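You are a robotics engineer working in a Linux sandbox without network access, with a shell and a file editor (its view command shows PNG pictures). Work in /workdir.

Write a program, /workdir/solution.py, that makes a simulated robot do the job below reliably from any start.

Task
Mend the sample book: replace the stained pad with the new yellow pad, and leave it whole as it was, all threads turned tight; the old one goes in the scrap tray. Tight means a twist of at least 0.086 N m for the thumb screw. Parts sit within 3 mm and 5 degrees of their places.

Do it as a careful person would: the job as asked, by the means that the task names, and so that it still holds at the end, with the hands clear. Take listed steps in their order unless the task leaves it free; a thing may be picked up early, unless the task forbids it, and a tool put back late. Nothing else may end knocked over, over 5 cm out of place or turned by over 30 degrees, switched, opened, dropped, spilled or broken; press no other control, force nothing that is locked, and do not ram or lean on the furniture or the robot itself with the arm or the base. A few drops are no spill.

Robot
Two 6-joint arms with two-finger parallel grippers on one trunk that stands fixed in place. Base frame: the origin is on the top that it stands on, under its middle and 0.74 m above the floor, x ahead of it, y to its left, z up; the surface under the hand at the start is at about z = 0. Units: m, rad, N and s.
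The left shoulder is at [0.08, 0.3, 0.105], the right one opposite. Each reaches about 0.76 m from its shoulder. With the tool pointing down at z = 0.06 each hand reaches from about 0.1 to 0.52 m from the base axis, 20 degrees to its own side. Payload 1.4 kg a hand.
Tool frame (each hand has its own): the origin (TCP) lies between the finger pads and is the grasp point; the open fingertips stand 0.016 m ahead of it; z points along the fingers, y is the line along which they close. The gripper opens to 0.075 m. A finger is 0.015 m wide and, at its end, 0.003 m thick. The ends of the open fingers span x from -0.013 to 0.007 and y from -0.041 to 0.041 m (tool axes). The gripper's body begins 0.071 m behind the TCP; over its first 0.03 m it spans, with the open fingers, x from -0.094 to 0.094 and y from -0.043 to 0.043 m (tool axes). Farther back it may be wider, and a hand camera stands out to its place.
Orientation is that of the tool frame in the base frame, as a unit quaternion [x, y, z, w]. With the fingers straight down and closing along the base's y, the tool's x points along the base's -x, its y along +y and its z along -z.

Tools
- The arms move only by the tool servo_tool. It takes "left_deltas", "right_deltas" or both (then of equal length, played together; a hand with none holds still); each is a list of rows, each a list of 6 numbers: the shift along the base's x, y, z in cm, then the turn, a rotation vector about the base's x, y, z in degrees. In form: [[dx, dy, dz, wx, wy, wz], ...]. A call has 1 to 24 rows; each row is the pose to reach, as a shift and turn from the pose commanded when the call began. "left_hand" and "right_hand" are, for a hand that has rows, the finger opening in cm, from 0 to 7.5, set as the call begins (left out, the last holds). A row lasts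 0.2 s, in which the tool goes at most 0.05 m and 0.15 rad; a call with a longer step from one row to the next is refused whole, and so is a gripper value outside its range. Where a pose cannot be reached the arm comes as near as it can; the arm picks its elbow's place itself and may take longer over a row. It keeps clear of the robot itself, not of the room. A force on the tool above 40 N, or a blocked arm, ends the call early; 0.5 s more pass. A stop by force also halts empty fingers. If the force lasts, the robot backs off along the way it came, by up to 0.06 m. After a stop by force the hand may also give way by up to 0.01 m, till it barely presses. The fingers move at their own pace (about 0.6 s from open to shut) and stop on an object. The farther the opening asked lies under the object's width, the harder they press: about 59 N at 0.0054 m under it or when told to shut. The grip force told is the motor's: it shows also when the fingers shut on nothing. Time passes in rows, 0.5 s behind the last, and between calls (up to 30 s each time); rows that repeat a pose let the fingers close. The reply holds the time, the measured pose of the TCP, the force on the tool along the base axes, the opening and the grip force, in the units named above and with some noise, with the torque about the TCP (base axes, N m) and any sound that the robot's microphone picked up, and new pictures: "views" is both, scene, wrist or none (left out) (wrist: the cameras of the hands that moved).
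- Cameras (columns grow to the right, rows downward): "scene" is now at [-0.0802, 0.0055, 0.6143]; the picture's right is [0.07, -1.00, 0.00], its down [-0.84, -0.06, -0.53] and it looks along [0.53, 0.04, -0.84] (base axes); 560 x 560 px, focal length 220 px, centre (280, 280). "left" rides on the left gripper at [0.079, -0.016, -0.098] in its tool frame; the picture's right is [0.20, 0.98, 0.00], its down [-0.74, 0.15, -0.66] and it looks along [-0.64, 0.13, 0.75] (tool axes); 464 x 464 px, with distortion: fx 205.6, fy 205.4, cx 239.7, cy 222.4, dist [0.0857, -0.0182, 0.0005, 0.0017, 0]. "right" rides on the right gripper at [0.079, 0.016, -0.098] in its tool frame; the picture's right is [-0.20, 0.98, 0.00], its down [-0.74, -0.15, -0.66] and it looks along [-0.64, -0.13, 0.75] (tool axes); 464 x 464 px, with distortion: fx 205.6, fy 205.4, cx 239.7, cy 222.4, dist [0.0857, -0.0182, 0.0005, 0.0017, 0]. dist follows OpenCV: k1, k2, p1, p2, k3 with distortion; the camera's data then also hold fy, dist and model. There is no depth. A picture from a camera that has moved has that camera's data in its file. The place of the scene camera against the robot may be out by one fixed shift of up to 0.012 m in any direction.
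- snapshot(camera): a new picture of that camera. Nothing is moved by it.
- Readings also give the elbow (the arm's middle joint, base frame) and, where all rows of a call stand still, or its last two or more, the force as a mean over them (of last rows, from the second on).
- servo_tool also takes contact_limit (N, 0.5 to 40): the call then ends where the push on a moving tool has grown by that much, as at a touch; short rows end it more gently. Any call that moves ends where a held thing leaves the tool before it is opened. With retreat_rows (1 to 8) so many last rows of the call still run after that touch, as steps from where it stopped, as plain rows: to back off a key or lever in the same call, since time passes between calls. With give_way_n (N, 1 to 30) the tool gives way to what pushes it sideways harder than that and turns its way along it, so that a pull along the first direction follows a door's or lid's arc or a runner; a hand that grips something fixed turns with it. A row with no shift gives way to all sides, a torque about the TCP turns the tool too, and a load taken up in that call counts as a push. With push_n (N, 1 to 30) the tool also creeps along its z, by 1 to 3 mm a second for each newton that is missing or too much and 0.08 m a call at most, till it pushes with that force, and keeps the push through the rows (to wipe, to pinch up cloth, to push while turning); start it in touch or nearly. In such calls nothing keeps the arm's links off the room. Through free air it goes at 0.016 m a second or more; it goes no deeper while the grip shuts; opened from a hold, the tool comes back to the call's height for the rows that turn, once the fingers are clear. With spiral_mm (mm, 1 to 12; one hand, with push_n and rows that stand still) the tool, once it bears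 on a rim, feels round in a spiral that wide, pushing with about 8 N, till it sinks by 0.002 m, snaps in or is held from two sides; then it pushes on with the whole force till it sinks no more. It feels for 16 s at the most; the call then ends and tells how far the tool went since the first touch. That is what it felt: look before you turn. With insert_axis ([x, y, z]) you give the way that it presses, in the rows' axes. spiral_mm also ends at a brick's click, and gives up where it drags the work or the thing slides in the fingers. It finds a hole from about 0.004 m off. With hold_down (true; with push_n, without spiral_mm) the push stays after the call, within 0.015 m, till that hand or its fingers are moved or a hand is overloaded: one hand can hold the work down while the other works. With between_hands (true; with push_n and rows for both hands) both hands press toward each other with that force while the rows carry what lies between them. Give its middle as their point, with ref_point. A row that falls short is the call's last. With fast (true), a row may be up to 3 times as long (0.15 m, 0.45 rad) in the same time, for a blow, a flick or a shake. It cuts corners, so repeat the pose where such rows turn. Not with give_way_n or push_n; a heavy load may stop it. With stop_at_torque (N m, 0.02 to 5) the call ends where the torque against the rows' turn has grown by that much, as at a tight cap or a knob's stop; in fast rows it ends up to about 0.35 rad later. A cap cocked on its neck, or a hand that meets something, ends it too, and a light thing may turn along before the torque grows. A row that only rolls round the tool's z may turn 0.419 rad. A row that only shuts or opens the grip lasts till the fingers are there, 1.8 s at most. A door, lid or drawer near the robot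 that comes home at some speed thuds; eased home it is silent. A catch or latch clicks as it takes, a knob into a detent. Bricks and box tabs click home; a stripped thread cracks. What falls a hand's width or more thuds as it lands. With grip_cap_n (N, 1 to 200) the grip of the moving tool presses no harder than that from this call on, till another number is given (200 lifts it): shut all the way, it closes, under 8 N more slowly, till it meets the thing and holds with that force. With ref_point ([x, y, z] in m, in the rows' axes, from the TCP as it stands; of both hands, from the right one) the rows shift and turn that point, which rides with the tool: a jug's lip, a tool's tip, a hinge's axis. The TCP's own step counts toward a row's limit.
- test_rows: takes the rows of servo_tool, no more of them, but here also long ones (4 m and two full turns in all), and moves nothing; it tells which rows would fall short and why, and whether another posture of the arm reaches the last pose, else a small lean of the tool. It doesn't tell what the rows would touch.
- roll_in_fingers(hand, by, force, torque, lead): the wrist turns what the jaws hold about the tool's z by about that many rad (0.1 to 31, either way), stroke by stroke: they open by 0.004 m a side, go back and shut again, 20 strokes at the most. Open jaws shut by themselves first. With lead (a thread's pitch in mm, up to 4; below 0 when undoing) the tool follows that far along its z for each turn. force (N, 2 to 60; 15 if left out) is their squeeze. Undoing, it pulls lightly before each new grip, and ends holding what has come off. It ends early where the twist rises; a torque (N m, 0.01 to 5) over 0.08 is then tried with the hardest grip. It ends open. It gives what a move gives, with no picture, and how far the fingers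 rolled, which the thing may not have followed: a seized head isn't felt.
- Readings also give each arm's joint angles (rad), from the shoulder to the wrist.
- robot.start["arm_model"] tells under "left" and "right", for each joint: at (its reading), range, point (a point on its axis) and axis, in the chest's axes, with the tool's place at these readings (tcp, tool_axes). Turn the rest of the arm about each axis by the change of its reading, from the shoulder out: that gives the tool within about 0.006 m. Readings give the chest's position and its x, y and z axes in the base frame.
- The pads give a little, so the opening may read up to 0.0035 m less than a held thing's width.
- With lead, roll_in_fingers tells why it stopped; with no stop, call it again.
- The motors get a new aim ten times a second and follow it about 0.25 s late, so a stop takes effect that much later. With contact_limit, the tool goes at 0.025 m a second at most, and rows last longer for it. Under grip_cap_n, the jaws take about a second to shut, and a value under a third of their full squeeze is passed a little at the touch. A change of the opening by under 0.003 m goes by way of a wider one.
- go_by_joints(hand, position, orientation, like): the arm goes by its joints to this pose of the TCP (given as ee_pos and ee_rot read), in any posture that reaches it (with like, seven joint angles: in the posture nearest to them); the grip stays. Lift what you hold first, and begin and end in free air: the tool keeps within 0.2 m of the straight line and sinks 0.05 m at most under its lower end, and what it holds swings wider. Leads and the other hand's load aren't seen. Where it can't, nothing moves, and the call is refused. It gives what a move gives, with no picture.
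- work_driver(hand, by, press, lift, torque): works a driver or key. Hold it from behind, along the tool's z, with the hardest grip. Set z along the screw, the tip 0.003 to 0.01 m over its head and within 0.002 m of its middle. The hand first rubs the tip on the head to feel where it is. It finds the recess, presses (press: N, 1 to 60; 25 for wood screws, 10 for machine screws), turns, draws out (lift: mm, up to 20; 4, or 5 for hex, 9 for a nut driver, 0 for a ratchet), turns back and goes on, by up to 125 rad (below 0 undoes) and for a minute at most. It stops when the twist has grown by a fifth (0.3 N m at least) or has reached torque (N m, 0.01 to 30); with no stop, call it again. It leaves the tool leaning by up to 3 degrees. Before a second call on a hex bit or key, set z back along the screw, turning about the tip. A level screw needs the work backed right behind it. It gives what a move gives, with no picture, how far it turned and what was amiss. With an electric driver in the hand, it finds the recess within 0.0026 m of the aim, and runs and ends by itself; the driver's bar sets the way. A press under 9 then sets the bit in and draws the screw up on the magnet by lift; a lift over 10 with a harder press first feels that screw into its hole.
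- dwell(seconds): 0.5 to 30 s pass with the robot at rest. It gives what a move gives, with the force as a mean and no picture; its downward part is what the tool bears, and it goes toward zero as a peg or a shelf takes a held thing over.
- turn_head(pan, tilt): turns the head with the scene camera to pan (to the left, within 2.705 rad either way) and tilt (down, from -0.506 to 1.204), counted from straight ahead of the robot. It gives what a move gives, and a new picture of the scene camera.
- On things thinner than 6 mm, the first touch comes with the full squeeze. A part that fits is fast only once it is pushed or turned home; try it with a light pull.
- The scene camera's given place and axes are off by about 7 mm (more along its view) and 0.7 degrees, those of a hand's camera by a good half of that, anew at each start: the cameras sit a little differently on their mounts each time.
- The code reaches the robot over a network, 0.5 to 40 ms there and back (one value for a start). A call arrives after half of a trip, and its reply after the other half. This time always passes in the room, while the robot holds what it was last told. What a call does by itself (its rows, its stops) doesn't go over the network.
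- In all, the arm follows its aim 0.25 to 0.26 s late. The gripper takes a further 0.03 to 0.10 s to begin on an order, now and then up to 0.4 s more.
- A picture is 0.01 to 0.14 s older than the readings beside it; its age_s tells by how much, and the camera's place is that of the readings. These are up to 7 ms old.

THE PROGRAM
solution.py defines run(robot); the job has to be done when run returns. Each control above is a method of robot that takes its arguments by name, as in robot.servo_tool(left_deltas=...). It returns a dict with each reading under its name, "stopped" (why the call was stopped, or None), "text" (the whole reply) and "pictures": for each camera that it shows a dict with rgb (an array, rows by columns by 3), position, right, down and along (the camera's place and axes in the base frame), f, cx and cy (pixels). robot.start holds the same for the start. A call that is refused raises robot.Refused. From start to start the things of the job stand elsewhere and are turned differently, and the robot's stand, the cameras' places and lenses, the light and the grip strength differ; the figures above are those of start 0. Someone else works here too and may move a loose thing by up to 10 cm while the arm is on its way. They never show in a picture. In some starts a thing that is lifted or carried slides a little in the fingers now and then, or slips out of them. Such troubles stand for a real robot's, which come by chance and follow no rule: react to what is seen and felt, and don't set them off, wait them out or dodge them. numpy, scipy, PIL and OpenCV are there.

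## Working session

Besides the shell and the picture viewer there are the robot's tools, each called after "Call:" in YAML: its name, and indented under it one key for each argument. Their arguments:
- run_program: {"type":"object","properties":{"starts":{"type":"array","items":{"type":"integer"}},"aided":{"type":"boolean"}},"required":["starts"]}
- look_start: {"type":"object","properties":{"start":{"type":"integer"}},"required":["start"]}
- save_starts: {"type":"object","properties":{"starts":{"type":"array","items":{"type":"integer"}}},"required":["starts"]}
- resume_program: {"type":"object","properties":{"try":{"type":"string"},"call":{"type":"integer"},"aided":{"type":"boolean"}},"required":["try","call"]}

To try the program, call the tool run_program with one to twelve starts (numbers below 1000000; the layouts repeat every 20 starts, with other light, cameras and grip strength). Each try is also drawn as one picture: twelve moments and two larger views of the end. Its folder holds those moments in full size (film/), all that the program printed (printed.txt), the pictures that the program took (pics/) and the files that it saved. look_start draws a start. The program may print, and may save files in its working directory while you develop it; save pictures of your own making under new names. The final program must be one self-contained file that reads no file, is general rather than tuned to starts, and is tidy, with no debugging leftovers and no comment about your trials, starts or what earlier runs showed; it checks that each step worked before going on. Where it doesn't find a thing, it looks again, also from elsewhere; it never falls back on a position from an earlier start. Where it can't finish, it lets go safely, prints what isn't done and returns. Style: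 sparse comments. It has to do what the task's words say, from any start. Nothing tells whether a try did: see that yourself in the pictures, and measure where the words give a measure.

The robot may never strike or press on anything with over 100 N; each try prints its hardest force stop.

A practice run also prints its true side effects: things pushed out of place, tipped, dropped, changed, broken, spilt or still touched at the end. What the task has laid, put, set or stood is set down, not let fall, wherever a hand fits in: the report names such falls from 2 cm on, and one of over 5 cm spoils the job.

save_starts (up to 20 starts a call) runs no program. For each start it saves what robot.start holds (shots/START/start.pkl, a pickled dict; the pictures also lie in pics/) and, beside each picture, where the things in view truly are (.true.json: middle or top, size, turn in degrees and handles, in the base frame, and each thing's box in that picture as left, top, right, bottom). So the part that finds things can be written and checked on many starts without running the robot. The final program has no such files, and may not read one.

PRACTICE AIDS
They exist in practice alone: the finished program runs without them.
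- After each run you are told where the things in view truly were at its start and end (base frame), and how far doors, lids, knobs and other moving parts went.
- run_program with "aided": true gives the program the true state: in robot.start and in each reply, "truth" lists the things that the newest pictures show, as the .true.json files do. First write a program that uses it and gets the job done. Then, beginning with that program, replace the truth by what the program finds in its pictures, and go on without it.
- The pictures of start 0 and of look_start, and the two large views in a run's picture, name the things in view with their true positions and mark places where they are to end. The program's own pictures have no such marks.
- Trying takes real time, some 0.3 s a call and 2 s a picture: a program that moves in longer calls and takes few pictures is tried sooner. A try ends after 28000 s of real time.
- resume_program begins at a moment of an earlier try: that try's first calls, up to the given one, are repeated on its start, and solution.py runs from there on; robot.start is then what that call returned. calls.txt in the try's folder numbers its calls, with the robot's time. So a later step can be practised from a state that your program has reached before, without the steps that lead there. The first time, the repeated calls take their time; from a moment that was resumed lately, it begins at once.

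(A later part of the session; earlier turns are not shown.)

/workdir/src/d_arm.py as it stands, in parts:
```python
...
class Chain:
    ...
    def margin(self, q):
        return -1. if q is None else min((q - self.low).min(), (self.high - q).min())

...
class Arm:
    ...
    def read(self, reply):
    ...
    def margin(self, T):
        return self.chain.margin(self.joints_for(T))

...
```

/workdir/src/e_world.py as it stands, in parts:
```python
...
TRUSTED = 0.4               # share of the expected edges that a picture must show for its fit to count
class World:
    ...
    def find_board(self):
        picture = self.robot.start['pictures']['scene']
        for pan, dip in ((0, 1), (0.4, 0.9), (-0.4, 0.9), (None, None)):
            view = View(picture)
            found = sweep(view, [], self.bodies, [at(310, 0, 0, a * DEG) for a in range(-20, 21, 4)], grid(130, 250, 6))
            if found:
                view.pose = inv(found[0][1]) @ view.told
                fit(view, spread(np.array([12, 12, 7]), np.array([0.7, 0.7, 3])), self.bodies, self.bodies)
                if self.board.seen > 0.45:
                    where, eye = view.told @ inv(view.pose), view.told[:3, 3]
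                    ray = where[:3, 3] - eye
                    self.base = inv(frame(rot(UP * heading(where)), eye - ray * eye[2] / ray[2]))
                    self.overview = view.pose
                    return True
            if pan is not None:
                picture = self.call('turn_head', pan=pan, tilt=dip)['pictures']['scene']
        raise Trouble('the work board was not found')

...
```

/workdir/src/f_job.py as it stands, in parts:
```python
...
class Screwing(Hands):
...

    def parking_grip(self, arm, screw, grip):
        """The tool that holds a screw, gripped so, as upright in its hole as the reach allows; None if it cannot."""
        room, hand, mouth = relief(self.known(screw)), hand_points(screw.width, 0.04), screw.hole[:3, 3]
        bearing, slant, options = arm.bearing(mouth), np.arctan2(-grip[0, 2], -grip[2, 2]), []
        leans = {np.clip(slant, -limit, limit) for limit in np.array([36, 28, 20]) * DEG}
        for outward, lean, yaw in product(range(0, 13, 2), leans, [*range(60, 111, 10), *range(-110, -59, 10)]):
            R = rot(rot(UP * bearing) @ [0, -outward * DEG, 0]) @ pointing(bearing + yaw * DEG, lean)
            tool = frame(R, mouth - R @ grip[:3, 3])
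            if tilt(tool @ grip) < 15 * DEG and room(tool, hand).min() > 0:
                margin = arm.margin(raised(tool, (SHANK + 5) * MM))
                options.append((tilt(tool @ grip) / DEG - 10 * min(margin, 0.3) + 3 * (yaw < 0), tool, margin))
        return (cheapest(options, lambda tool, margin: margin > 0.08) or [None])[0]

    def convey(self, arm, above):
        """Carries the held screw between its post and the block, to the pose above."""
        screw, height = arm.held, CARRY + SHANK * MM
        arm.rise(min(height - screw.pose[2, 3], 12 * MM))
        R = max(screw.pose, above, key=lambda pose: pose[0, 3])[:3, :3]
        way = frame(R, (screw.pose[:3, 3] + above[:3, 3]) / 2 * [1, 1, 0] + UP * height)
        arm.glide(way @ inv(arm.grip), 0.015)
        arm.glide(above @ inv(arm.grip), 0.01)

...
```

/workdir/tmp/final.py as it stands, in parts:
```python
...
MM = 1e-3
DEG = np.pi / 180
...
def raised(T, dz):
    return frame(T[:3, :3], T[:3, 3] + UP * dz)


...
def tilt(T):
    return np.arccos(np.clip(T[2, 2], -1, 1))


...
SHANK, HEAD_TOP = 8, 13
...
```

```bash
cd /workdir && cat src/d_arm.py; cat build.py; cat stub.py
```

```text
from c_vision import *
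# ---------------------------------------------------------------- moving

JOINTS, SHOULDER = [0, 1, 3, 4, 5, 6], np.eye(6)[1]
FRICTION = np.array([7, 19, 17, 13, 15, 13]) * 1e-3     # rad by which each joint trails its command
DROOP = np.array([0, 3, 3.5, 0, 0, 0]) * 1e-3           # rad by which it rests below its command
PULSE = np.array([9, 35, 23, 14, 17, 16]) * 1e-3        # rad of a one-row pulse at which it breaks loose
COARSE = np.array([75, 60, 150, 18, 18, 18])            # per rad: how much rather the other joints make a correction
PLAY = 0.003                                            # rad of backlash to either side, at a guess
TIP = 17 * MM
OFFSETS, FOOTING, SAG, BACKLASH, MOUNT = slice(0, 6), slice(6, 12), slice(12, 16), slice(16, 22), slice(22, 28)


class Trouble(Exception):
    pass


class Chain:
    """The arm's kinematics as the motors read them, in the base frame."""

    def __init__(self, start, hand):
        model = start['arm_model'][hand]
        chest = frame(np.array(start['chest axes']).T, start['chest position'])
        self.rest = np.array(model['at'])[JOINTS]
        self.low, self.high = np.array(model['range'])[JOINTS].T
        self.points = carry(chest, np.array(model['point'])[JOINTS])
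        axes = np.array(model['axis'])[JOINTS] @ chest[:3, :3].T
        self.axes = axes / np.linalg.norm(axes, axis=1)[:, None]
        self.tool = chest @ frame(Rotation.from_matrix(np.array(model['tool_axes']).T).as_matrix(), model['tcp'])

    def forward(self, q):
        T, axes, points = np.eye(4), np.zeros((6, 3)), np.zeros((6, 3))
        for j, (axis, point, turn) in enumerate(zip(self.axes, self.points, q - self.rest)):
            axes[j], points[j] = T[:3, :3] @ axis, carry(T, point)
            R = rot(axis * turn)
            T = T @ frame(R, point - R @ point)
        T = T @ self.tool
        return T, np.vstack([np.cross(axes, T[:3, 3] - points).T, axes.T])

    def margin(self, q):
        return -1. if q is None else min((q - self.low).min(), (self.high - q).min())

    def inside(self, q, margin):
        return np.clip(q, self.low + margin, self.high - margin)


class Arm:
    """One arm. error holds what pictures have taught about it, in the parts that the slices above name."""

    def __init__(self, job, name):
        self.job, self.name, self.side = job, name, 1 if name == 'left' else -1
        self.chain = Chain(job.robot.start, name)
        self.q = self.held = self.grip = self.span = None
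        self.away = True
        self.route, self.shots = [], []
        self.pulse, self.slack = np.array([PULSE, PULSE]), np.zeros(6)
        self.read(job.robot.start)
        self.aim = self.chain.forward(self.q)[0]
        self.rest_load = self.load(*self.chain.forward(self.q))
        self.finger_mount = inv(self.told) @ View(job.robot.start['pictures'][name]).told
        mount = spread(0.3, 0.35)
        mount[:3, :3] += np.outer(self.finger_mount[:3, 3], self.finger_mount[:3, 3]) * 0.012 ** 2
        self.error = np.zeros(28)
        self.error[BACKLASH.start] = PLAY
        self.cov = block_diag(np.diag((np.array([1.2, 1.5, 1.5, 2, 2, 2.5]) * DEG) ** 2),
                              spread([12, 12, 3], [0.7, 0.7, 0]), np.diag([0.05, 0.1, 0.3, 0.3]) ** 2,
                              np.diag([0.6, 0.3, 0.3, 0.3, 0.3, 0.3]) ** 2 * PLAY ** 2, mount)

    def read(self, reply):
        self.told = frame(Rotation.from_quat(reply[self.name + '_ee_rot']).as_matrix(), reply[self.name + '_ee_pos'])
        self.opening, self.squeeze = reply[self.name + '_gripper_width'], reply[self.name + '_gripper_force']
        self.twist = reply[self.name + '_ft_torque'][2]
        q = np.array(reply[self.name + '_joint angles'])[JOINTS]
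        T, J = self.chain.forward(q)
        w = np.repeat([1e4, 1.2e3], 3)
        q = q + np.linalg.lstsq(np.vstack([J * w[:, None], 2e3 * np.eye(6)]),
                                np.r_[gap(self.told, T) * w, np.zeros(6)], rcond=None)[0]
        if self.q is not None:
            step = np.abs(q - self.q)
            for a, b in zip([self.q, *self.route], [*self.route, q]):
                self.slack = (self.slack + (b - a) / PLAY).clip(-1, 1)
            self.cov[:6, :6] += np.diag((np.minimum(step, 0.002) * (step > 0.0008) + 0.008 * step) ** 2)
        self.q, self.route = q, []

    def anchor(self):
        """Commands the pose at which the arm stands, since after a stop the commanded pose is not known."""
        q = self.chain.inside(self.q, 0.02)
        self.aim = self.chain.forward(q)[0]
        self.job.call('go_by_joints', hand=self.name, position=self.aim[:3, 3].tolist(),
                      orientation=Rotation.from_matrix(self.aim[:3, :3]).as_quat().tolist(),
                      like=np.insert(q, 2, 0).tolist())

    @staticmethod
    def load(T, J):
        return (J[2] + np.cross(J[3:].T, T[:3, :3] @ [-0.04, 0, -0.11])[:, 2])[1:5]

    def model(self, q):
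        """True tool pose at these readings, with its derivatives by the joints and by the error terms."""
        load = self.load(*self.chain.forward(q)) - self.rest_load
        sag = np.r_[0, load * self.error[SAG], 0]
        T, J = self.chain.forward(q + self.error[OFFSETS] + sag - self.slack * self.error[BACKLASH])
        shoulder = frame(p=self.chain.points[0])
        footing = moved(self.job.base @ shoulder, self.error[FOOTING])
        T, J = footing @ inv(shoulder) @ T, np.kron(np.eye(2), footing[:3, :3]) @ J
        return T, J, np.hstack([J, lever(T[:3, 3] - footing[:3, 3]), J[:, 1:5] * load, -J * self.slack])

    @property
    def mount(self):
        return moved(np.eye(4), self.error[MOUNT]) @ self.finger_mount

    @property
    def tool(self):
        return self.model(self.q)[0]

    def joints_for(self, T, q=None):
        q = np.array(self.chain.rest if q is None else q)
        for _ in range(30):
            now, J, _ = self.model(q)
            miss = gap(T, now)
            if np.abs(miss).max() < 2e-5:
                return q
            d = np.linalg.solve(J.T @ J + 1e-6 * np.eye(6), J.T @ miss)
            q += d * min(1, 0.5 / np.abs(d).max())
        return None

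    def margin(self, T):
        return self.chain.margin(self.joints_for(T))

    def reaches(self, *poses):
        return all(self.margin(T) > 0.08 for T in poses)

    def bearing(self, point):
        d = point - carry(self.job.base, self.chain.points[0])
        return np.arctan2(d[1], d[0])

    def eased(self, T, q=None, margin=0.035):
        """Joints for T, leaning the tool outward as far as the reach asks for."""
        axis = rot(UP * self.bearing(T[:3, 3])) @ [0, -1, 0]
        for lean in np.arange(0, 30, 1.5) * DEG:
            found = self.joints_for(frame(rot(axis * lean) @ T[:3, :3], T[:3, 3]), q)
            if self.chain.margin(found) >= margin:
                return found
        raise Trouble(f'the {self.name} arm cannot reach its goal')

    def play(self, path, opening=None, **options):
        """Commands these joint positions in turn, as rows of servo_tool."""
        poses, pace = [self.aim], 3 if options.get('fast') else 1
        for q in path:
            T = self.chain.forward(self.chain.inside(q - DROOP, 0.01))[0]
            before, d = poses[-1], gap(T, poses[-1])
            n = int(max(np.linalg.norm(d[:3]) / 0.045, np.linalg.norm(d[3:]) / 0.14) / pace) + 1
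            poses += [moved(before, d * (k + 1) / n) for k in range(n)]
        if opening is not None:
            options[self.name + '_hand'] = round(float(np.clip(opening * 100, 0, 7.5)), 2)
        for i in range(1, len(poses), 20):
            part = poses[i:i + 20]
            options[self.name + '_deltas'] = [(gap(T, self.aim) * np.repeat([100, 1 / DEG], 3)).tolist() for T in part]
            reply = self.job.call('servo_tool', **options)
            self.aim = part[-1]
            self.check(reply)

    def check(self, reply):
        """Raises a trouble if a move was cut short or the load is gone."""
        why = reply['stopped'] or ('a row fell short' if 'short by' in reply['text'] else '')
        thing = self.held
        dropped = thing and (self.opening < self.span - 4 * MM or 'left the tool' in why)
        if dropped:
            self.held, thing.lost = None, True
        if why:
            self.anchor()
        if dropped:
            raise Trouble(f'the {thing.name} slipped out of the fingers')
        if why:
            raise Trouble(f'the {self.name} arm was stopped ({why})')

    def reach(self, q):
        """How far the tool sinks for each rad of the shoulder."""
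        return -self.chain.forward(q)[1][2, 1]

    def drag(self, q):
        """Each joint's friction as a share of its usual value; the shoulder's grows with its load."""
        return np.r_[1, np.clip(self.reach(q) / 0.35, 0.6, 1.25), np.ones(4)]

    def follow(self, path, **options):
        """Goes along a joint path, leading each joint by its friction."""
        path = np.array([self.q, *path])
        lead = 0.9 * FRICTION * self.drag(path[-1]) * np.tanh(np.diff(path, axis=0) / 0.0015)
        rows, self.route = path[1:] + lead, list(path[1:-2])
        self.play([*rows, rows[-1], path[-1]], **options)

    def line(self, T, speed=0.02):
        """A joint path that takes the tool straight to T, at about speed (m a row)."""
        start, end = self.tool, self.eased(T)
        length = max(np.linalg.norm(T[:3, 3] - start[:3, 3]), 0.2 * np.abs(end - self.q).max())
        n = int(1.5 * length / speed) + 2
        path = [self.q]
        for t in (1 - np.cos(np.pi * np.arange(1, n) / n)) / 2:
            R = self.model(self.q + t * (end - self.q))[0][:3, :3]
            path.append(self.eased(frame(R, start[:3, 3] + t * (T[:3, 3] - start[:3, 3])), path[-1], 0.01))
        return path[1:] + [end]

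    def glide(self, T, speed=0.02, **options):
        self.follow(self.line(T, speed), **options)

    def nudge(self, step):
        """Makes a small step of the joints by a short pulse, and learns how strong a pulse each needs."""
        before, way, size, drag = self.q, np.sign(step), np.abs(step).clip(0, 0.02), self.drag(self.q)
        which = (way > 0).astype(int), np.arange(6)
        self.play([before + way * (drag * self.pulse[which] + 1.2 * size), before + way * size])
        went = (self.q - before) * way
        self.pulse[which] += way ** 2 * np.where(went < 0.0005, 0.15 * PULSE, 0.5 * (size - went).clip(-0.01, 0.004))
        self.pulse = self.pulse.clip(0.3 * PULSE, 2.2 * PULSE)

    def trim(self, T, tolerance, offset=np.eye(4), tries=12):
        """Nudges the frame at offset from the tool to T; tolerance is in mm and degrees."""
        weight = 1 / (np.array(tolerance) * np.repeat([MM, DEG], 3))
        for _ in range(tries):
            tool, J, _ = self.model(self.q)
            miss = gap(T, tool @ offset) * weight
            if np.abs(miss).max() < 1:
                return True
            J = lever(tool[:3, :3] @ offset[:3, 3]) @ J * weight[:, None]
            free = np.ones(6, bool)
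            for _ in range(3):
                A = J * free
                step = np.linalg.solve(A.T @ A + np.diag(COARSE ** 2), A.T @ miss)
                ahead = np.where(step > 0, self.chain.high - self.q, self.q - self.chain.low)
                free &= (np.linalg.norm(J * step, axis=0) > 0.4) & (np.abs(step) > PULSE / 28) & (ahead > 0.02)
            if not free.any():
                break
            self.nudge(step * free)
        return False

    def press(self, depth):
        """Lowers the tool by the shoulder alone, which keeps it from straying sideways, and keeps the push."""
        lead = 1.6 * FRICTION * self.drag(self.q) * SHOULDER
        steps = np.linspace(0, depth, int(abs(depth) / (1.5 * MM)) + 2) / self.reach(self.q)
        self.play([self.q + lead + SHOULDER * step for step in [*steps, steps[-1], steps[-1]]])

    def rise(self, lift, speed=0.005, slack=MM):
        """Lifts the tool straight up by this much, or by at most slack less."""
        goal = raised(self.tool, lift)
        if lift > 5 * MM:
            self.glide(goal, speed)
        for _ in range(10):
            short = goal[2, 3] - self.tool[2, 3]
            if short > slack:
                self.nudge(-SHOULDER * short / self.reach(self.q))

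    def fingers(self, opening, **options):
        """Opens or shuts the fingers where the arm stands, and waits until they are there."""
        options[self.name + '_hand'] = round(float(min(opening * 100, 7.5)), 2)
        options[self.name + '_deltas'] = [[0] * 6]
        for _ in range(4):
            reply = self.job.call('servo_tool', **options)
            if reply['stopped']:
                self.anchor()
            if self.opening > min(opening, 0.075) - 2 * MM if opening else self.squeeze > 15:
                return

    def camera(self):
        """Expected pose of the hand's camera, and how it depends on the error terms."""
        T, _, G = self.model(self.q)
        return T @ self.mount, lever(T[:3, :3] @ self.mount[:3, 3]) @ np.hstack([G, np.kron(np.eye(2), T[:3, :3])])

    def unsettled(self):
        """The covariance of the error terms if something unforeseen has happened to the arm or the board."""
        return self.cov + np.diag(np.repeat([0, 0.5 * DEG, 2.5 * MM, 0], [3, 3, 3, 19]) ** 2)

    def learn(self, pose, cov):
        """Takes in a fitted camera pose."""
        for _ in range(2):
            expected, G = self.camera()
            S = G @ self.cov @ G.T + 1e-10 * np.eye(6)
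            K = self.cov @ G.T @ np.linalg.inv(S)
            self.error = self.error + K @ gap(pose, expected)
        self.cov = self.cov - K @ (S - cov) @ K.T
"""joins src/ into one file without the development hooks"""
import re, sys, glob, ast
parts = []
for f in sorted(glob.glob('/workdir/src/[a-f]_*.py')):
    s = re.sub(r'^from [a-f]_\w+ import \*\n', '', open(f).read(), flags=re.M)
    s = re.sub(r'^ *self\.(debug|save|hunted)\(.*\)\n', '', s, flags=re.M)
    s = re.sub(r'^.*  # dev\n', '', s, flags=re.M)
    parts.append(s.strip('\n'))
out = '\n\n\n'.join(parts) + '\n'
open(sys.argv[1] if len(sys.argv) > 1 else '/workdir/tmp/final.py', 'w').write(out)
for i, l in enumerate(out.split('\n')):
    if len(l) > 120: print('long', i + 1, len(l), l.strip()[:70])
tree = ast.parse(out)
loads = {n.id for n in ast.walk(tree) if isinstance(n, ast.Name) and isinstance(n.ctx, ast.Load)} | {n.attr for n in ast.walk(tree) if isinstance(n, ast.Attribute) and isinstance(n.ctx, ast.Load)}
for n in ast.walk(tree):
    name = n.name if isinstance(n, (ast.FunctionDef, ast.ClassDef)) else n.attr if isinstance(n, ast.Attribute) else None
    if name and name not in loads and name not in ('run', '__init__'): print('unused', name, n.lineno)
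for top in tree.body:
    if isinstance(top, ast.Assign):
        for n in ast.walk(top.targets[0]):
            if isinstance(n, ast.Name) and n.id not in loads: print('unused', n.id, n.lineno)
for fn in (n for n in ast.walk(tree) if isinstance(n, ast.FunctionDef)):
    ns = [n for n in ast.walk(fn) if isinstance(n, ast.Name)]
    used = {n.id for n in ns if isinstance(n.ctx, ast.Load)}
    for x in ({n.id for n in ns if isinstance(n.ctx, ast.Store)} | {a.arg for a in fn.args.args}) - used - {'_', 'self'}: print('unused local', x, fn.name)
print(len(out.split('\n')), 'lines', re.findall(r'debug|\.save|hunted|truth', out))
import sys; sys.path.insert(0, '/workdir')
from flow import *
def run(robot):
    w = begin(Job, robot)
    guarded(w, lambda: flow(w))
```

```bash
cd /workdir && cp -r src old/src_028 && python - <<'EOF'
import re
p='src/e_world.py'; s=open(p).read()
s=s.replace("                if self.board.seen > 0.45:\n","                if view.seen > TRUSTED:\n")
open(p,'w').write(s)
p='src/f_job.py'; s=open(p).read()
old="""                margin = arm.margin(raised(tool, (SHANK + 5) * MM))
                options.append((tilt(tool @ grip) / DEG - 10 * min(margin, 0.3) + 3 * (yaw < 0), tool, margin))
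"""
assert old in s
print(s[s.index('def parking_grip'):s.index('def convey')])
EOF
cat flow.py; cat dev.py; cat off.py | head -60; cat tmp/s.py; cat tmp/n.sh; ls runs tmp
```

```text
def parking_grip(self, arm, screw, grip):
        """The tool that holds a screw, gripped so, as upright in its hole as the reach allows; None if it cannot."""
        room, hand, mouth = relief(self.known(screw)), hand_points(screw.width, 0.04), screw.hole[:3, 3]
        bearing, slant, options = arm.bearing(mouth), np.arctan2(-grip[0, 2], -grip[2, 2]), []
        leans = {np.clip(slant, -limit, limit) for limit in np.array([36, 28, 20]) * DEG}
        for outward, lean, yaw in product(range(0, 13, 2), leans, [*range(60, 111, 10), *range(-110, -59, 10)]):
            R = rot(rot(UP * bearing) @ [0, -outward * DEG, 0]) @ pointing(bearing + yaw * DEG, lean)
            tool = frame(R, mouth - R @ grip[:3, 3])
            if tilt(tool @ grip) < 15 * DEG and room(tool, hand).min() > 0:
                margin = arm.margin(raised(tool, (SHANK + 5) * MM))
                options.append((tilt(tool @ grip) / DEG - 10 * min(margin, 0.3) + 3 * (yaw < 0), tool, margin))
        return (cheapest(options, lambda tool, margin: margin > 0.08) or [None])[0]

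    
from dev import *
from f_job import *
TAGS = ['board', 'begunr', 'begun', 'parkedl', 'parkedr', 'cover', 'old', 'stacked', 'covered', 'tightl', 'tightr']
def flow(w, first=None, last=None):
    steps = list(zip(TAGS, w.steps()))
    for n, st in steps[TAGS.index(first) + 1 if first else 0:TAGS.index(last) + 1 if last else None]:
        if not w.achieve(*st[1:]): print('NOT DONE', st[0]); break
        w.save(n)
    if not last: w.finish(); note(w.robot.n, 'finished')
"""development wrapper: logs calls, fits and checkpoints"""
import sys, os, pickle, time
sys.path.insert(0, '/workdir'); sys.path.insert(0, '/workdir/src')
from util import *
class Rec:
    def __init__(s, robot):
        s._r = robot; s.start = robot.start; s.Refused = robot.Refused; s.n = 0; s.truth = robot.start.get('truth'); s.t = 0
        s.log = []; s.looks = []; s.cap = 1500
    def __getattr__(s, name):
        if name.startswith('_'): raise AttributeError(name)
        def f(**kw):
            if s.n > s.cap: raise RuntimeError('call cap')
            r = getattr(s._r, name)(**kw); s.n += 1; s.t = r.get('time_s', s.t)
            if r.get('truth'): s.truth = r['truth']
            s.log.append((s.n, name, kw, {k: v for k, v in r.items() if k != 'pictures'}))
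            return r
        return f
def note(*a):
    with open('notes.txt', 'a') as f: print(*a, file=f)
def extra(r):
    return [l for l in r['text'].split('\n') if not any(l.startswith(p) for p in ('time_s', 'left_', 'right_', 'chest', 'head pan'))]
def mixin(Base):
    class Dev(Base):
        def look(self, arm, *a, **kw):
            before = arm.tool; pre = [(b.pose, b.holder and b.holder.name) for b in self.bodies]; cam, G = arm.camera(); cc = G @ arm.cov @ G.T
            v = super().look(arm, *a, **kw); R = self.robot
            R.looks.append(dict(n=R.n, arm=arm.name, png=cv2.imencode('.png', v.rgb.astype(np.uint8))[1], f=v.f, centre=v.centre, dist=v.dist, cam0=cam, cov=cc, cam=v.pose, mount=arm.mount, finger_mount=arm.finger_mount, slack=arm.slack, error=arm.error, merits=v.merits,
                                tool=arm.tool, opening=arm.opening, held=arm.held and arm.held.name, pre=pre, post=[(b.name, b.pose, b.cov, b.shown, b.seen) for b in self.bodies],
                                truth=[self.true(b) for b in self.bodies] if self.origin is not None else None))
            os.makedirs('fit', exist_ok=True)
            cv2.imwrite(f'fit/{R.n:04d}.jpg', draw(v)[:680, :, ::-1], [1, 90])
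            w = [b for b in self.bodies if (b.cov is not None or b in (self.board, self.book)) and not b.lost]
            note(R.n, 'look', arm.name[0], (arm.tool[:3, 3] * 1000).round(1), 'jump', (gap(arm.tool, before) * U).round(1), 'book', (gap(self.book.pose, np.eye(4)) * U)[[0, 1, 2, 5]].round(1), 'w%d %.2f' % (np.argmax(v.merits), v.seen), ' '.join('%s:%d/%.2f' % (b.name[:4], b.shown, b.seen) for b in w if b.shown))
            return v
        def true(self, body):
            """true pose numbers in the board frame"""
            T = self.robot.truth or []
            name = {'new pad': 'yellow pad', 'cover': 'titled cover', 'book': 'back cover', 'work board': 'grey work board'}.get(body.name, 'thumb screw' if 'screw' in body.name else body.name)
            c = [t for t in T if t['name'] == name and 'centre' in t]
            if not c: return None
            t = min(c, key=lambda t: np.linalg.norm(np.array(t['centre']) - self.origin - body.pose[:3, 3]))
            return ((np.array(t['centre']) - self.origin) * 1000).round().astype(int).tolist(), t['yaw'] + 90, t['tilt']
        def tell(self, body):
            mid = body.pose @ [0, 0, .0025 if 'screw' in body.name else body.middle[2], 1]
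            note(self.robot.n, body.name, 'est', mid[:3] * 1000, (Rotation.from_matrix(body.pose[:3, :3]).as_rotvec() * U[3:]).round(1), 'true', self.true(body))
        def hunted(self, clues, thing, pose, evidence):
            from off import wire
            if pose is None: return note(self.robot.n, 'HUNT', thing.name, 'nothing')
            keep = thing.pose; thing.pose = pose; scr = 'screw' in thing.name
            mid = (pose @ [0, 0, .0025 if scr else thing.middle[2], 1])[:3] * 1000
            note(self.robot.n, 'HUNT', thing.name, mid, 'tilt %.0f head %.0f' % (np.degrees(np.arccos(pose[2, 2].clip(-1, 1))), np.degrees(np.arctan2(pose[1, 2], pose[0, 2]) if scr else np.arctan2(pose[1, 0], pose[0, 0]))), 'ev %.0f/%d' % (np.sum(evidence), np.count_nonzero(evidence)), 'true', self.true(thing))
            ims = [wire(c.view, [thing], mid, *((30, 6) if scr else (180, 1))) for c in clues]; thing.pose = keep
            cv2.imwrite(f'hunt{self.robot.n:04d}.jpg', np.hstack(ims)[..., ::-1])
        def achieve(self, step, *a):
            import builtins
            def f(*b):
                try: return step(*b)
                except Exception as e: note(self.robot.n, 'TROUBLE', repr(e)[:200]); raise
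            return super().achieve(f, *a)
        def debug(self, tag, thing, goal):
            note(self.robot.n, tag, gap(thing.pose, goal) * U, 'true', self.true(thing))
        def save(self, tag):
            R = self.robot; self.ncalls = R.n; self.robot = None; shots = [a.shots for a in self.arms]
            for a in self.arms: a.shots = []
            cls = self.__class__; self.__class__ = Base
            pickle.dump(self, open(f'state_{tag}.pkl', 'wb'))
            self.__class__ = cls; self.robot = R
            for a, s in zip(self.arms, shots): a.shots = s
            note(R.n, 'CHECKPOINT', tag, 't=%.0f' % R.t)
    return Dev
from scipy.spatial.transform import Rotation
from a_geometry import gap
def begin(Base, robot, state=None):
    R = Rec(robot); Dev = mixin(Base)
    if state:
        w = pickle.load(open(state, 'rb')); w.__class__ = Dev; w.robot = R; R.n = getattr(w, 'ncalls', 190)
    else:
        pickle.dump(R.start, open('start.pkl', 'wb')); w = Dev(R)
        w.origin = np.array([t for t in R.truth if t['name'] == 'back cover'][0]['centre']) * [1, 1, 0] if R.truth else None
    return w
def end(w):
    pickle.dump(w.robot.log, open('log.pkl', 'wb'))
    for k in range(0, len(w.robot.looks), 80): pickle.dump(w.robot.looks[k:k + 80], open('looks%02d.pkl' % (k // 80), 'wb'))
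def guarded(w, f):
    import traceback; t0 = time.time()
    try: f()
    except Exception as e: note(traceback.format_exc()); print('FAILED', repr(e)[:150])
    note('real', round(time.time() - t0), 'sim', w.robot.t); end(w)
def resume(Base, robot, *specs):
    """specs: (run, start, tag); takes the one whose time matches"""
    import re
    def t(s): return [float(l.split('t=')[1]) for l in open(rundir(*s[:2]) + '/notes.txt') if f'CHECKPOINT {s[2]} ' in l][-1]
    s = min(specs, key=lambda s: abs(t(s) - robot.start['time_s']))
    w = begin(Base, robot, rundir(*s[:2]) + f'/state_{s[2]}.pkl'); note('resumed', s)
    return w, s[2]
"""offline tools on recorded looks"""
import sys; sys.path.insert(0,'/workdir')
from util import *
from f_job import *
def looks(run,start): return [L for f in sorted(glob.glob(rundir(run,start)+'/looks*.pkl')) for L in pickle.load(open(f,'rb'))]
def mkview(L,key='cam'):
    T=L[key]
    v=View(dict(rgb=cv2.imdecode(L['png'],1),f=L['f'][0],fy=L['f'][1],cx=L['centre'][0]+.5,cy=L['centre'][1]+.5,dist=L['dist'],right=T[:3,0],down=T[:3,1],along=T[:3,2],position=T[:3,3]))
    return v
def scene(L):
    bs=[make_board(),make_book(),make_pad('stained pad',np.eye(4)),make_pad('new pad',np.eye(4)),make_cover(np.eye(4)),make_tray(np.eye(4)),*map(Screw,('left thumb screw','right thumb screw'),POSTS,PARKING),make_sound_pads()]
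    for b,p in zip(bs,L['post']): b.pose=p[1]; b.cov=p[2]
    return bs
def wire(v,bodies,X,half,z,col=(0,255,255)):
    c=v.pixel(np.array(X)*MM); x0,y0=(c-half).astype(int)
    im=cv2.warpAffine(v.rgb,np.array([[1/z,0,x0+.5/z-.5],[0,1/z,y0+.5/z-.5]]),(2*half*z,2*half*z),flags=cv2.INTER_CUBIC|cv2.WARP_INVERSE_MAP).clip(0,255).astype(np.uint8)
    for b in bodies:
        eye=carry(inv(b.pose),v.pose[:3,3])
        for s in b.solids:
            front=(s.planes[:,:3]@eye+s.planes[:,3]>0)[s.sides].any(1)
            for e in s.ends[front]:
                n=int(np.linalg.norm(e[1]-e[0])/.0015)+2
                if n>200: continue
                P=v.pixel(carry(b.pose,np.linspace(e[0],e[1],n)))
                for p in ((P-[x0,y0]+.5)*z-.5):
                    if 0<=p[0]<im.shape[1] and 0<=p[1]<im.shape[0]: cv2.circle(im,tuple(np.round(p*16).astype(int)),12,col,-1,cv2.LINE_AA,4)
    return im
def refit(L,stages=NEAR):
    """repeats a look from its result, with the recorded covariances"""
    v=mkview(L); bs=scene(L); hand=make_hand(v.pose@inv(L['mount']),L['opening'],1.2)
    held=[b for b in bs if b.name==L['held']]
    fit(v,L['cov']+1e-10*np.eye(6),bs+[hand],bs,[hand]+held,0,stages)
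    return v,bs,hand
def picfile(run,start,n):
    """the picture that call n took"""
    fs=sorted((f for f in glob.glob(rundir(run,start)+'/pics/*.png') if not f.split('/')[-1].startswith('000')),key=lambda f:int(f.split('/')[-1].split('_')[0]))
    calls=[c[0] for c in load(run,start) if c[1] in ('snapshot','turn_head')]
    return fs[calls.index(n)]
import json
def picview(run,start,n):
    f=picfile(run,start,n); j=json.load(open(f[:-4]+'.json')); j['rgb']=cv2.imread(f)[...,::-1].copy(); return View(j)
import sys,re,glob
run=int(sys.argv[1])
for d in sorted(glob.glob(f'/workdir/runs/{run:03d}_*'),key=lambda s:int(s.split('start')[-1])):
    row=[]; na=0; last=0
    for l in open(d+'/notes.txt'):
        if ' above ' in l: na+=1
        m=re.match(r'(\d+) CHECKPOINT (\w+)',l)
        if m:
            row.append(f'{m[2]}:{int(m[1])-last}'+(f'/{na}' if na else '')); na=0; last=int(m[1])
    print(d.split('start')[-1].rjust(3),' '.join(row), f'+{na}' if na else '')
#!/bin/bash
# run start from to [nolooks]
d=$(ls -d runs/$(printf %03d $1)_*start$2)
awk -v a=$3 -v b=$4 '$1>=a && $1<=b' $d/notes.txt | sed 's/ work:/ /; s/ \(stai\|new \|scra\):[0-9]*\/[0-9.]*//g; s/  */ /g; s/\[ /[/g' | if [ -n "$5" ]; then grep -v " look "; else cat; fi | cut -c1-150
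runs:
002_start1
003_start1
004_start1
005_start0
005_start3
005_start5
006_start2
007_start2
008_start1
009_start1
010_start1
011_start1
012_start1
013_start1
014_start1
015_start1
015_start7
016_start1
016_start7
017_start0
017_start1
017_start10
017_start11
017_start13
017_start15
017_start2
017_start3
017_start4
017_start5
017_start6
017_start7
018_start1
019_start6
020_start1
021_start1
021_start12
021_start13
021_start15
021_start3
021_start4
021_start5
021_start7
021_start8
021_start9
022_start1
022_start15
022_start5
022_start9
023_start1
024_start0
024_start1
024_start11
024_start13
024_start15
024_start16
024_start18
024_start19
024_start3
024_start5
024_start7
024_start9
025_start11
026_start0
026_start10
026_start11
026_start12
026_start14
026_start15
026_start18
026_start19
026_start2
026_start4
026_start6
026_start7
027_start10
027_start19
027_start20
027_start21
027_start23
027_start25
027_start27
027_start28
027_start33
027_start35
027_start36
027_start37
028_start100
028_start101
028_start103
028_start104
028_start105
028_start107
028_start109
028_start111
028_start113
028_start115
028_start116
028_start118
029_start27
030_start101
030_start116
030_start202
030_start206
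030_start208
030_start210
030_start212
030_start214
030_start217
030_start219
030_start225
030_start235

tmp:
a.png
all.png
batch.py
batch2.py
bias.py
bk.py
bore.py
c2.py
cm.py
cm2.py
cols.pkl
conv.py
cr.py
cv.py
e.py
ev.py
fb.py
fb2.py
fb_900000.npy
fb_900030.npy
final.py
fr.pkl
fr.py
ft.py
ft_900000.npy
ft_900030.npy
g.json
gold.py
gold_16_1.pkl
gold_16_7.pkl
h.py
h2.py
h3.py
held.pkl
hist.py
hs.npy
hs.py
hs2.py
mm.py
n.sh
outs.pkl
pg.py
pl.py
poses5.pkl
posts.pkl
q.py
r.py
r1.txt
r2.txt
reach.py
s.py
sc.py
share.py
sl.py
slide.py
t.py
th.py
tv.py
v.py
w.py
z.png
z.py
```

```bash
cd /workdir && cat tmp/reach.py; cat util.py; cat src/a_geometry.py; sed -n 1,174p src/b_model.py
```

```text
import sys; sys.path.insert(0,'/workdir')
from off import *
class R:
    start=pickle.load(open(rundir(27,27)+'/start.pkl','rb')); Refused=Exception
J=Job(R()); keep=[dict(vars(b)) for b in J.bodies]
def attempt(f):
    try: return f()
    except Trouble as t: return None
def check(x,y,yaw):
    for b,k in zip(J.bodies,keep): vars(b).update(k)
    J.base=inv(at(x,y,0,yaw*DEG)); out=[]
    J.use=lambda arm: arm
    for arm in J.arms:
        ok=all(attempt(lambda: arm.eased(frame(pointing(-arm.side*a*DEG),np.array([px,arm.side*py,z])*MM))) is not None for px,py,z,a in ((0,190,120,20),(-20,130,110,70),(0,90,110,30)))
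        if not ok: out.append('begin'+arm.name[0])
    for yy in (0,-55):
        if attempt(lambda: J.left.eased(frame(pointing(-90*DEG),[0,yy*MM,CLEAR]))) is None: out.append(f'lookbook{yy}')
    if not J.left.reaches(flat_grip(-1,0,27*MM)): out.append('reseat')
    if attempt(lambda: J.right.eased(frame(pointing(90*DEG),J.tray.pose[:3,3]+[0,.02,.11]))) is None: out.append('traylook')
    info=[]
    for s in J.screws:
        r=attempt(lambda: J.arm_for(s))
        if r is None: out.append('arm_for'); continue
        T=J.parking_grip(r[0],s,inv(frame(pointing(0.),UP*HOLD)))
        if T is None: out.append('park'+s.name[0]); continue
        info.append(f'{r[0].name[0]}{(r[2]-r[1])/DEG:.0f}/{tilt(T@inv(frame(pointing(0.),UP*HOLD)))/DEG:.0f}')
    for s in J.screws: s.pose,s.holder=s.hole,None
    def plan(thing,goals,name):
        r=attempt(lambda: J.plan_grip(thing,goals))
        if r is None: out.append(name); thing.lost=False; thing.pose=goals[0]; return
        thing.pose,thing.holder=r[1],None; info.append(r[0].name[0])
    plan(J.cover,J.free_rests(J.cover),'coveroff')
    plan(J.old,[raised(J.tray.pose,4*MM)],'scrap')
    plan(J.new,[at(0,0,GREEN_TOP)],'new')
    plan(J.cover,[at(0,0,PAD_TOP)],'coveron')
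    print(x,y,yaw,' '.join(info),'FAIL '+' '.join(out) if out else '',flush=True)
xs=list(map(int,sys.argv[1].split(',')))
for x in xs:
    for y in (-127,-77,-27,23,73,123,173): check(x,y,0)
for x in xs:
  if x in (282,332):
    for y in (-27,123):
        for yaw in (-12,12): check(x,y,yaw)
import pickle, cv2, numpy as np, glob, sys
sys.path.insert(0,'/workdir/src')
np.set_printoptions(precision=2,suppress=True,linewidth=170)
U=np.repeat([1000,180/np.pi],3)
def rundir(run,start='*'): return glob.glob(f'/workdir/runs/{run:03d}_*start{start}')[0]
def load(run,start='*'): return pickle.load(open(rundir(run,start)+'/log.pkl','rb'))
def mont(ims, n, path='/workdir/tmp/a.png', s=1.0):
    ims=[cv2.resize(i,None,fx=s,fy=s,interpolation=cv2.INTER_CUBIC if s>1 else cv2.INTER_AREA) if s!=1 else i for i in ims]
    h=max(i.shape[0] for i in ims); w=max(i.shape[1] for i in ims)
    ims=[np.pad(i,((0,h-i.shape[0]),(0,w-i.shape[1]),(0,0))) for i in ims]
    while len(ims)%n: ims.append(np.zeros_like(ims[0]))
    cv2.imwrite(path,np.vstack([np.hstack(ims[i:i+n]) for i in range(0,len(ims),n)])[...,::-1])
def draw(view, z=2):
    E=view.edges
    im = cv2.resize(view.rgb.astype(np.uint8), None, fx=z, fy=z, interpolation=cv2.INTER_CUBIC)
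    for uv, f in zip(view.pixel(E['X']), E['found']):
        cv2.circle(im, tuple(np.round(((uv + .5) * z - .5) * 16).astype(int)), 12, (0, 255, 0) if f else (255, 0, 255), -1, cv2.LINE_AA, 4)
    return im
"""Mends the sample book: screws out, cover off, stained pad to scrap, new pad on, cover on, screws tight.

All poses are 4x4 matrices in the frame of the work board: origin under the middle of the book, x toward the screws'
side, z up from the table. The hand cameras are fitted to a model of the board, which corrects the arms' readings.
"""
from itertools import product

import cv2
import numpy as np
from scipy.linalg import block_diag
from scipy.optimize import linprog
from scipy.spatial import ConvexHull
from scipy.spatial.transform import Rotation

MM = 1e-3
DEG = np.pi / 180
UP = np.array([0., 0., 1.])


# ---------------------------------------------------------------- geometry

def rot(v):
    return cv2.Rodrigues(np.asarray(v, float))[0]


def frame(R=np.eye(3), p=(0, 0, 0)):
    T = np.eye(4)
    T[:3, :3], T[:3, 3] = R, p
    return T


def at(x, y, z, yaw=0.):
    """An upright pose, from millimetres and radians."""
    return frame(rot(UP * yaw), np.array([x, y, z]) * MM)


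def inv(T):
    return frame(T[:3, :3].T, -T[:3, :3].T @ T[:3, 3])


def carry(T, X):
    return X @ T[:3, :3].T + T[:3, 3]


def gap(A, B):
    """The shift and turn that take B to A."""
    return np.r_[A[:3, 3] - B[:3, 3], Rotation.from_matrix(A[:3, :3] @ B[:3, :3].T).as_rotvec()]


def moved(T, d):
    return frame(rot(d[3:]) @ T[:3, :3], T[:3, 3] + d[:3])


def raised(T, dz):
    return frame(T[:3, :3], T[:3, 3] + UP * dz)


def heading(T):
    return np.arctan2(T[1, 0], T[0, 0])


def tilt(T):
    return np.arccos(np.clip(T[2, 2], -1, 1))


def pointing(yaw, lean=0.):
    """Fingers down, the camera looking toward yaw, the fingers leaning that way by lean."""
    return rot(UP * yaw) @ np.diag([-1., 1., -1.]) @ rot([0, -lean, 0])


def within(A, B, tolerance):
    """Whether two poses agree within six tolerances in mm and degrees."""
    return (np.abs(gap(A, B)) < np.array(tolerance) * np.repeat([MM, DEG], 3)).all()


def align(a, b):
    """The smallest rotation that takes the direction a to b."""
    axis = np.cross(a, b)
    return rot(axis / (np.linalg.norm(axis) + 1e-12) * np.arctan2(np.linalg.norm(axis), np.dot(a, b)))


def lever(arm):
    """Carries a shift and turn about one point over to a point that lies arm from it."""
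    A = np.eye(6)
    A[:3, 3:] = np.cross(np.eye(3), arm).T
    return A


def spread(shift, turn, axes=np.eye(3)):
    """Covariance of a pose from its deviations (mm, degrees) along the given axes."""
    R = np.kron(np.eye(2), axes)
    return R @ np.diag(np.r_[np.ones(3) * shift * MM, np.ones(3) * turn * DEG] ** 2 + 1e-11) @ R.T


def grid(dx, dy, step):
    x, y = np.meshgrid(np.arange(-dx, dx + 1e-6, step), np.arange(-dy, dy + 1e-6, step))
    return np.c_[x.ravel(), y.ravel(), np.zeros(x.size)] * MM
from a_geometry import *
# ---------------------------------------------------------------- models of the things

COLOURS = dict(board=(170, 170, 168), table=(200, 155, 105), wood=(130, 88, 62), brass=(190, 150, 50),
               red=(150, 55, 50), label=(235, 230, 210), yellow=(225, 185, 85), green=(55, 110, 50),
               blue=(45, 80, 125), tray=(50, 50, 52), bore=(45, 28, 18), punch=(105, 82, 30),
               hand=(45, 45, 45), air=(110, 110, 110))
STUFF = {name: i for i, name in enumerate(COLOURS)}


def shade(rgb):
    """Two colour ratios and a little brightness, so that shadows count for little."""
    g = np.log(np.asarray(rgb, np.float32) + 6)
    return np.stack([g[..., 0] - g[..., 1], g[..., 1] - g[..., 2], 0.25 * g.mean(-1)], -1)


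SHADES = shade(list(COLOURS.values()))


class Solid:
    """A convex piece, from its corners in mm; trust weighs its edges in a fit."""

    def __init__(self, corners, stuff, trust=1.):
        v = np.array(corners, float) * MM
        hull = ConvexHull(v)
        self.planes, face = np.unique(hull.equations.round(7), axis=0, return_inverse=True)
        self.stuff, self.trust, self.corners = STUFF[stuff], trust, v
        edges = [(v[np.delete(tri, k)], (face[i], face[j]))
                 for i, (tri, near) in enumerate(zip(hull.simplices, hull.neighbors))
                 for k, j in enumerate(near) if i < j and face[i] != face[j]]
        self.ends, self.sides = map(np.array, zip(*edges))
        run = self.ends[:, 1] - self.ends[:, 0]
        count = np.ceil(np.linalg.norm(run, axis=1) / MM).clip(1, 400 if trust else 1).astype(int)
        self.edge = np.repeat(np.arange(len(count)), count)
        self.runs = (run / count[:, None])[self.edge]
        self.points = self.ends[self.edge, 0] + self.runs * (np.concatenate([*map(np.arange, count)])[:, None] + 0.5)
        self.mid = (v.min(0) + v.max(0)) / 2
        self.radius = np.linalg.norm(v - self.mid, axis=1).max()
        self.group = self.edge if len(self.planes) < 10 else (self.points - self.mid > 0) @ [1, 2, 0]

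    def hit(self, eye, rays):
        depth, face = np.full(len(rays), np.inf), np.zeros(len(rays), int)
        c = self.mid - eye
        near = np.flatnonzero(c @ c - (rays @ c) ** 2 < self.radius ** 2)
        rate = rays[near] @ self.planes[:, :3].T
        rate[np.abs(rate) < 1e-12] = 1e-12
        t = -(self.planes[:, :3] @ eye + self.planes[:, 3]) / rate
        enter = np.where(rate < 0, t, -np.inf)
        first = enter.max(1)
        ok = (first > 0) & (first <= np.where(rate > 0, t, np.inf).min(1))
        depth[near[ok]], face[near] = first[ok], enter.argmax(1)
        return depth, face


def box(x, y, dx, dy, z0, z1, stuff, trust=1.):
    return Solid([(x + a * dx / 2, y + b * dy / 2, z) for a in (-1, 1) for b in (-1, 1) for z in (z0, z1)],
                 stuff, trust)


def disc(x, y, width, z0, z1, stuff, trust=1., sides=16):
    turns = np.arange(sides) * 2 * np.pi / sides
    return Solid([(x + width / 2 * np.cos(a), y + width / 2 * np.sin(a), z) for a in turns for z in (z0, z1)],
                 stuff, trust)


class Body:
    """Solids that move together. skin holds the points on which it may rest, cov is how far its pose may be off,
    and seen is the share of its edges that was last found."""

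    def __init__(self, name, solids, pose=np.eye(4), width=0., skin=None):
        self.name, self.solids, self.pose, self.cov = name, solids, pose, None
        self.width, self.middle, self.skin = width * MM, solids[0].mid, skin
        self.holder, self.seat, self.seen, self.lost, self.sought = None, None, 0., False, False


POSTS = [(15, 55), (15, -55)]
PARKING = [(110, 24), (110, -24)]
RESTS = [(-60, 225), (30, 225), (120, 225), (40, -225), (130, -225)]
BOARD_TOP, REST_TOP, BLOCK_TOP, GREEN_TOP, PAD_TOP, POST_TOP, COVER_TOP, TRAY_FLOOR = 12, 20, 24, 34, 43, 46, 47, 16
SHANK, HEAD_TOP = 8, 13
PITCH, THREAD = 0.7 * MM, 6


def make_board():
    solids = [box(0, 0, 1600, 2000, -20, 0, 'table', 0), box(25, 0, 300, 680, 0, BOARD_TOP, 'board'),
              box(110, 0, 32, 90, BOARD_TOP, BLOCK_TOP, 'wood')]
    solids += [box(x, y + side, 68, 10, BOARD_TOP, 19.8, 'wood') for x, y in RESTS for side in (-35, 35)]
    solids += [disc(x, y, 6.2, 23, 24.02, 'bore') for x, y in PARKING]
    leaflet = [(x, y, z) for x, z in ((198, 0), (265, 270), (400, 270), (400, 0)) for y in (-330, 330)]
    solids += [Solid(leaflet, 'hand', 0)]
    for a in (-1, 1):
        for b in (-1, 1):
            solids += [box(a * 33.9, b * 75.3, 7.4, 32.6, BOARD_TOP, 16.7, 'brass', 0.25),
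                       box(a * 25.8, b * 87.9, 23.6, 7.4, BOARD_TOP, 16.7, 'brass', 0.25)]
    return Body('work board', solids)


def make_book():
    posts = [disc(x, y, 6, GREEN_TOP, POST_TOP, 'brass', 0.5) for x, y in POSTS]
    return Body('book', [box(0, 0, 58, 166, BOARD_TOP, 16, 'red', 0.1), *posts])


def make_sound_pads():
    return Body('sound pads', [box(0, 0, 52, 160, 16, 25, 'blue', 0.1), box(0, 0, 52, 160, 25, GREEN_TOP, 'green')])


def underside(dx, dy):
    points = grid(dx, dy, 3)
    return points[np.hypot(points[:, 0] / MM - POSTS[0][0], np.abs(points[:, 1]) / MM - POSTS[0][1]) > 6]


def make_pad(name, pose):
    solids = [box(0, 0, 52, 160, 0, 9, 'yellow')] + [disc(x, y, 8.2, 8.9, 9.02, 'punch') for x, y in POSTS]
    return Body(name, solids, pose, 52, underside(24, 78))


def make_cover(pose):
    solids = [box(0, 0, 58, 166, 0, 4, 'red'), box(-10, 0, 22.4, 100.6, 3.97, 4.03, 'label', 1.5)]
    return Body('cover', solids, pose, 58, underside(27, 81))


class Screw(Body):
    """A thumb screw with its post and its hole in the block; its origin is under its collar."""

    def __init__(self, name, post, hole):
        solids = [disc(0, 0, 21.7, 3.3, HEAD_TOP, 'brass', sides=36), disc(0, 0, 10, 0, 3.3, 'brass', 0),
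                  disc(0, 0, 4, -SHANK, 0, 'brass', 0)]
        super().__init__(name, solids, at(*post, COVER_TOP), 22, np.vstack([solid.corners for solid in solids]))
        self.post, self.hole, self.started, self.offers = post, at(*hole, BLOCK_TOP), False, 0

    def on_post(self, turns, yaw=0.):
        """Its pose in the book when it is this many turns from tight."""
        return raised(at(*self.post, COVER_TOP, yaw), PITCH * np.clip(turns, 0, THREAD))

    @property
    def turns(self):
        return (self.seat[2, 3] - COVER_TOP * MM) / PITCH


def make_tray(pose):
    rim = [(41, 100), (47.5, 93.5), (47.5, -93.5), (41, -100), (-41, -100), (-47.5, -93.5), (-47.5, 93.5), (-41, 100)]
    walls = [Solid([(x - np.sign(x) * inset, y - np.sign(y) * inset, z) for x, y in ends
                    for inset, z in ((0, 22), (3, 22), (5.5, 0), (8.5, 0))], 'tray', 0.2)
             for ends in zip(rim, rim[1:] + rim[:1])]
    return Body('scrap tray', walls + [box(0, 0, 80, 185, 0, TRAY_FLOOR - BOARD_TOP, 'tray', 0)], pose)


# Sections through a finger (tool axes, mm): z, front x, back x, thickness.
FINGER = np.array([(-72, 9, -75, 31), (-42, 8, -50, 17.2), (-13, 6.6, -31, 6.5), (17, 5, -8, 2.6)])


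def make_hand(tool, opening, slack):
    """What the gripper hides from view, grown by slack (mm)."""
    solids = [Solid([(x + np.sign(x) * slack, side * (opening / MM / 2 + y), z + slack)
                     for z, *xs, thick in part for x in xs for y in (-slack, thick + slack)], 'hand', 0)
              for part in (FINGER[2:], FINGER[:3]) for side in (-1, 1)]
    solids += [box(-38, 0, 104, 96, -260, -58, 'hand', 0)]
    return Body('hand', solids, tool)


def hand_points(width, opening):
    """Points that fill the room which the gripper needs to close from this opening on this width."""
    z = np.arange(17., -72, -3)
    front, back, thick = (np.interp(z, FINGER[:, 0], column) for column in FINGER.T[1:])
    way = (opening - width) / MM / 2 + thick + 2
    fingers = [np.c_[back + a * (front - back), side * (width / MM / 2 + b * way), z] * MM
               for a in np.linspace(0, 1, 7) for b in np.linspace(0, 1, 5) for side in (-1, 1)]
    return np.vstack([*fingers, grid(94, 43, 8) - UP * 71 * MM])


# Edges of a finger as its camera sees them (tool axes, mm, y from the gripping face) and the points taken on each.
FINGER_EDGES = [((7.86, 17.09, -42), (6.52, 6.41, -12.91), 12), ((6.52, 6.41, -12.91), (4.8, 2.49, 16.86), 12),
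                ((4.8, 0, 16.86), (-7.92, 0, 16.86), 4), ((-7.92, 0, 16.86), (-26.56, 0, -8), 8),
                ((-26.56, 0, -8), (-46.74, 0, -38), 8)]
```

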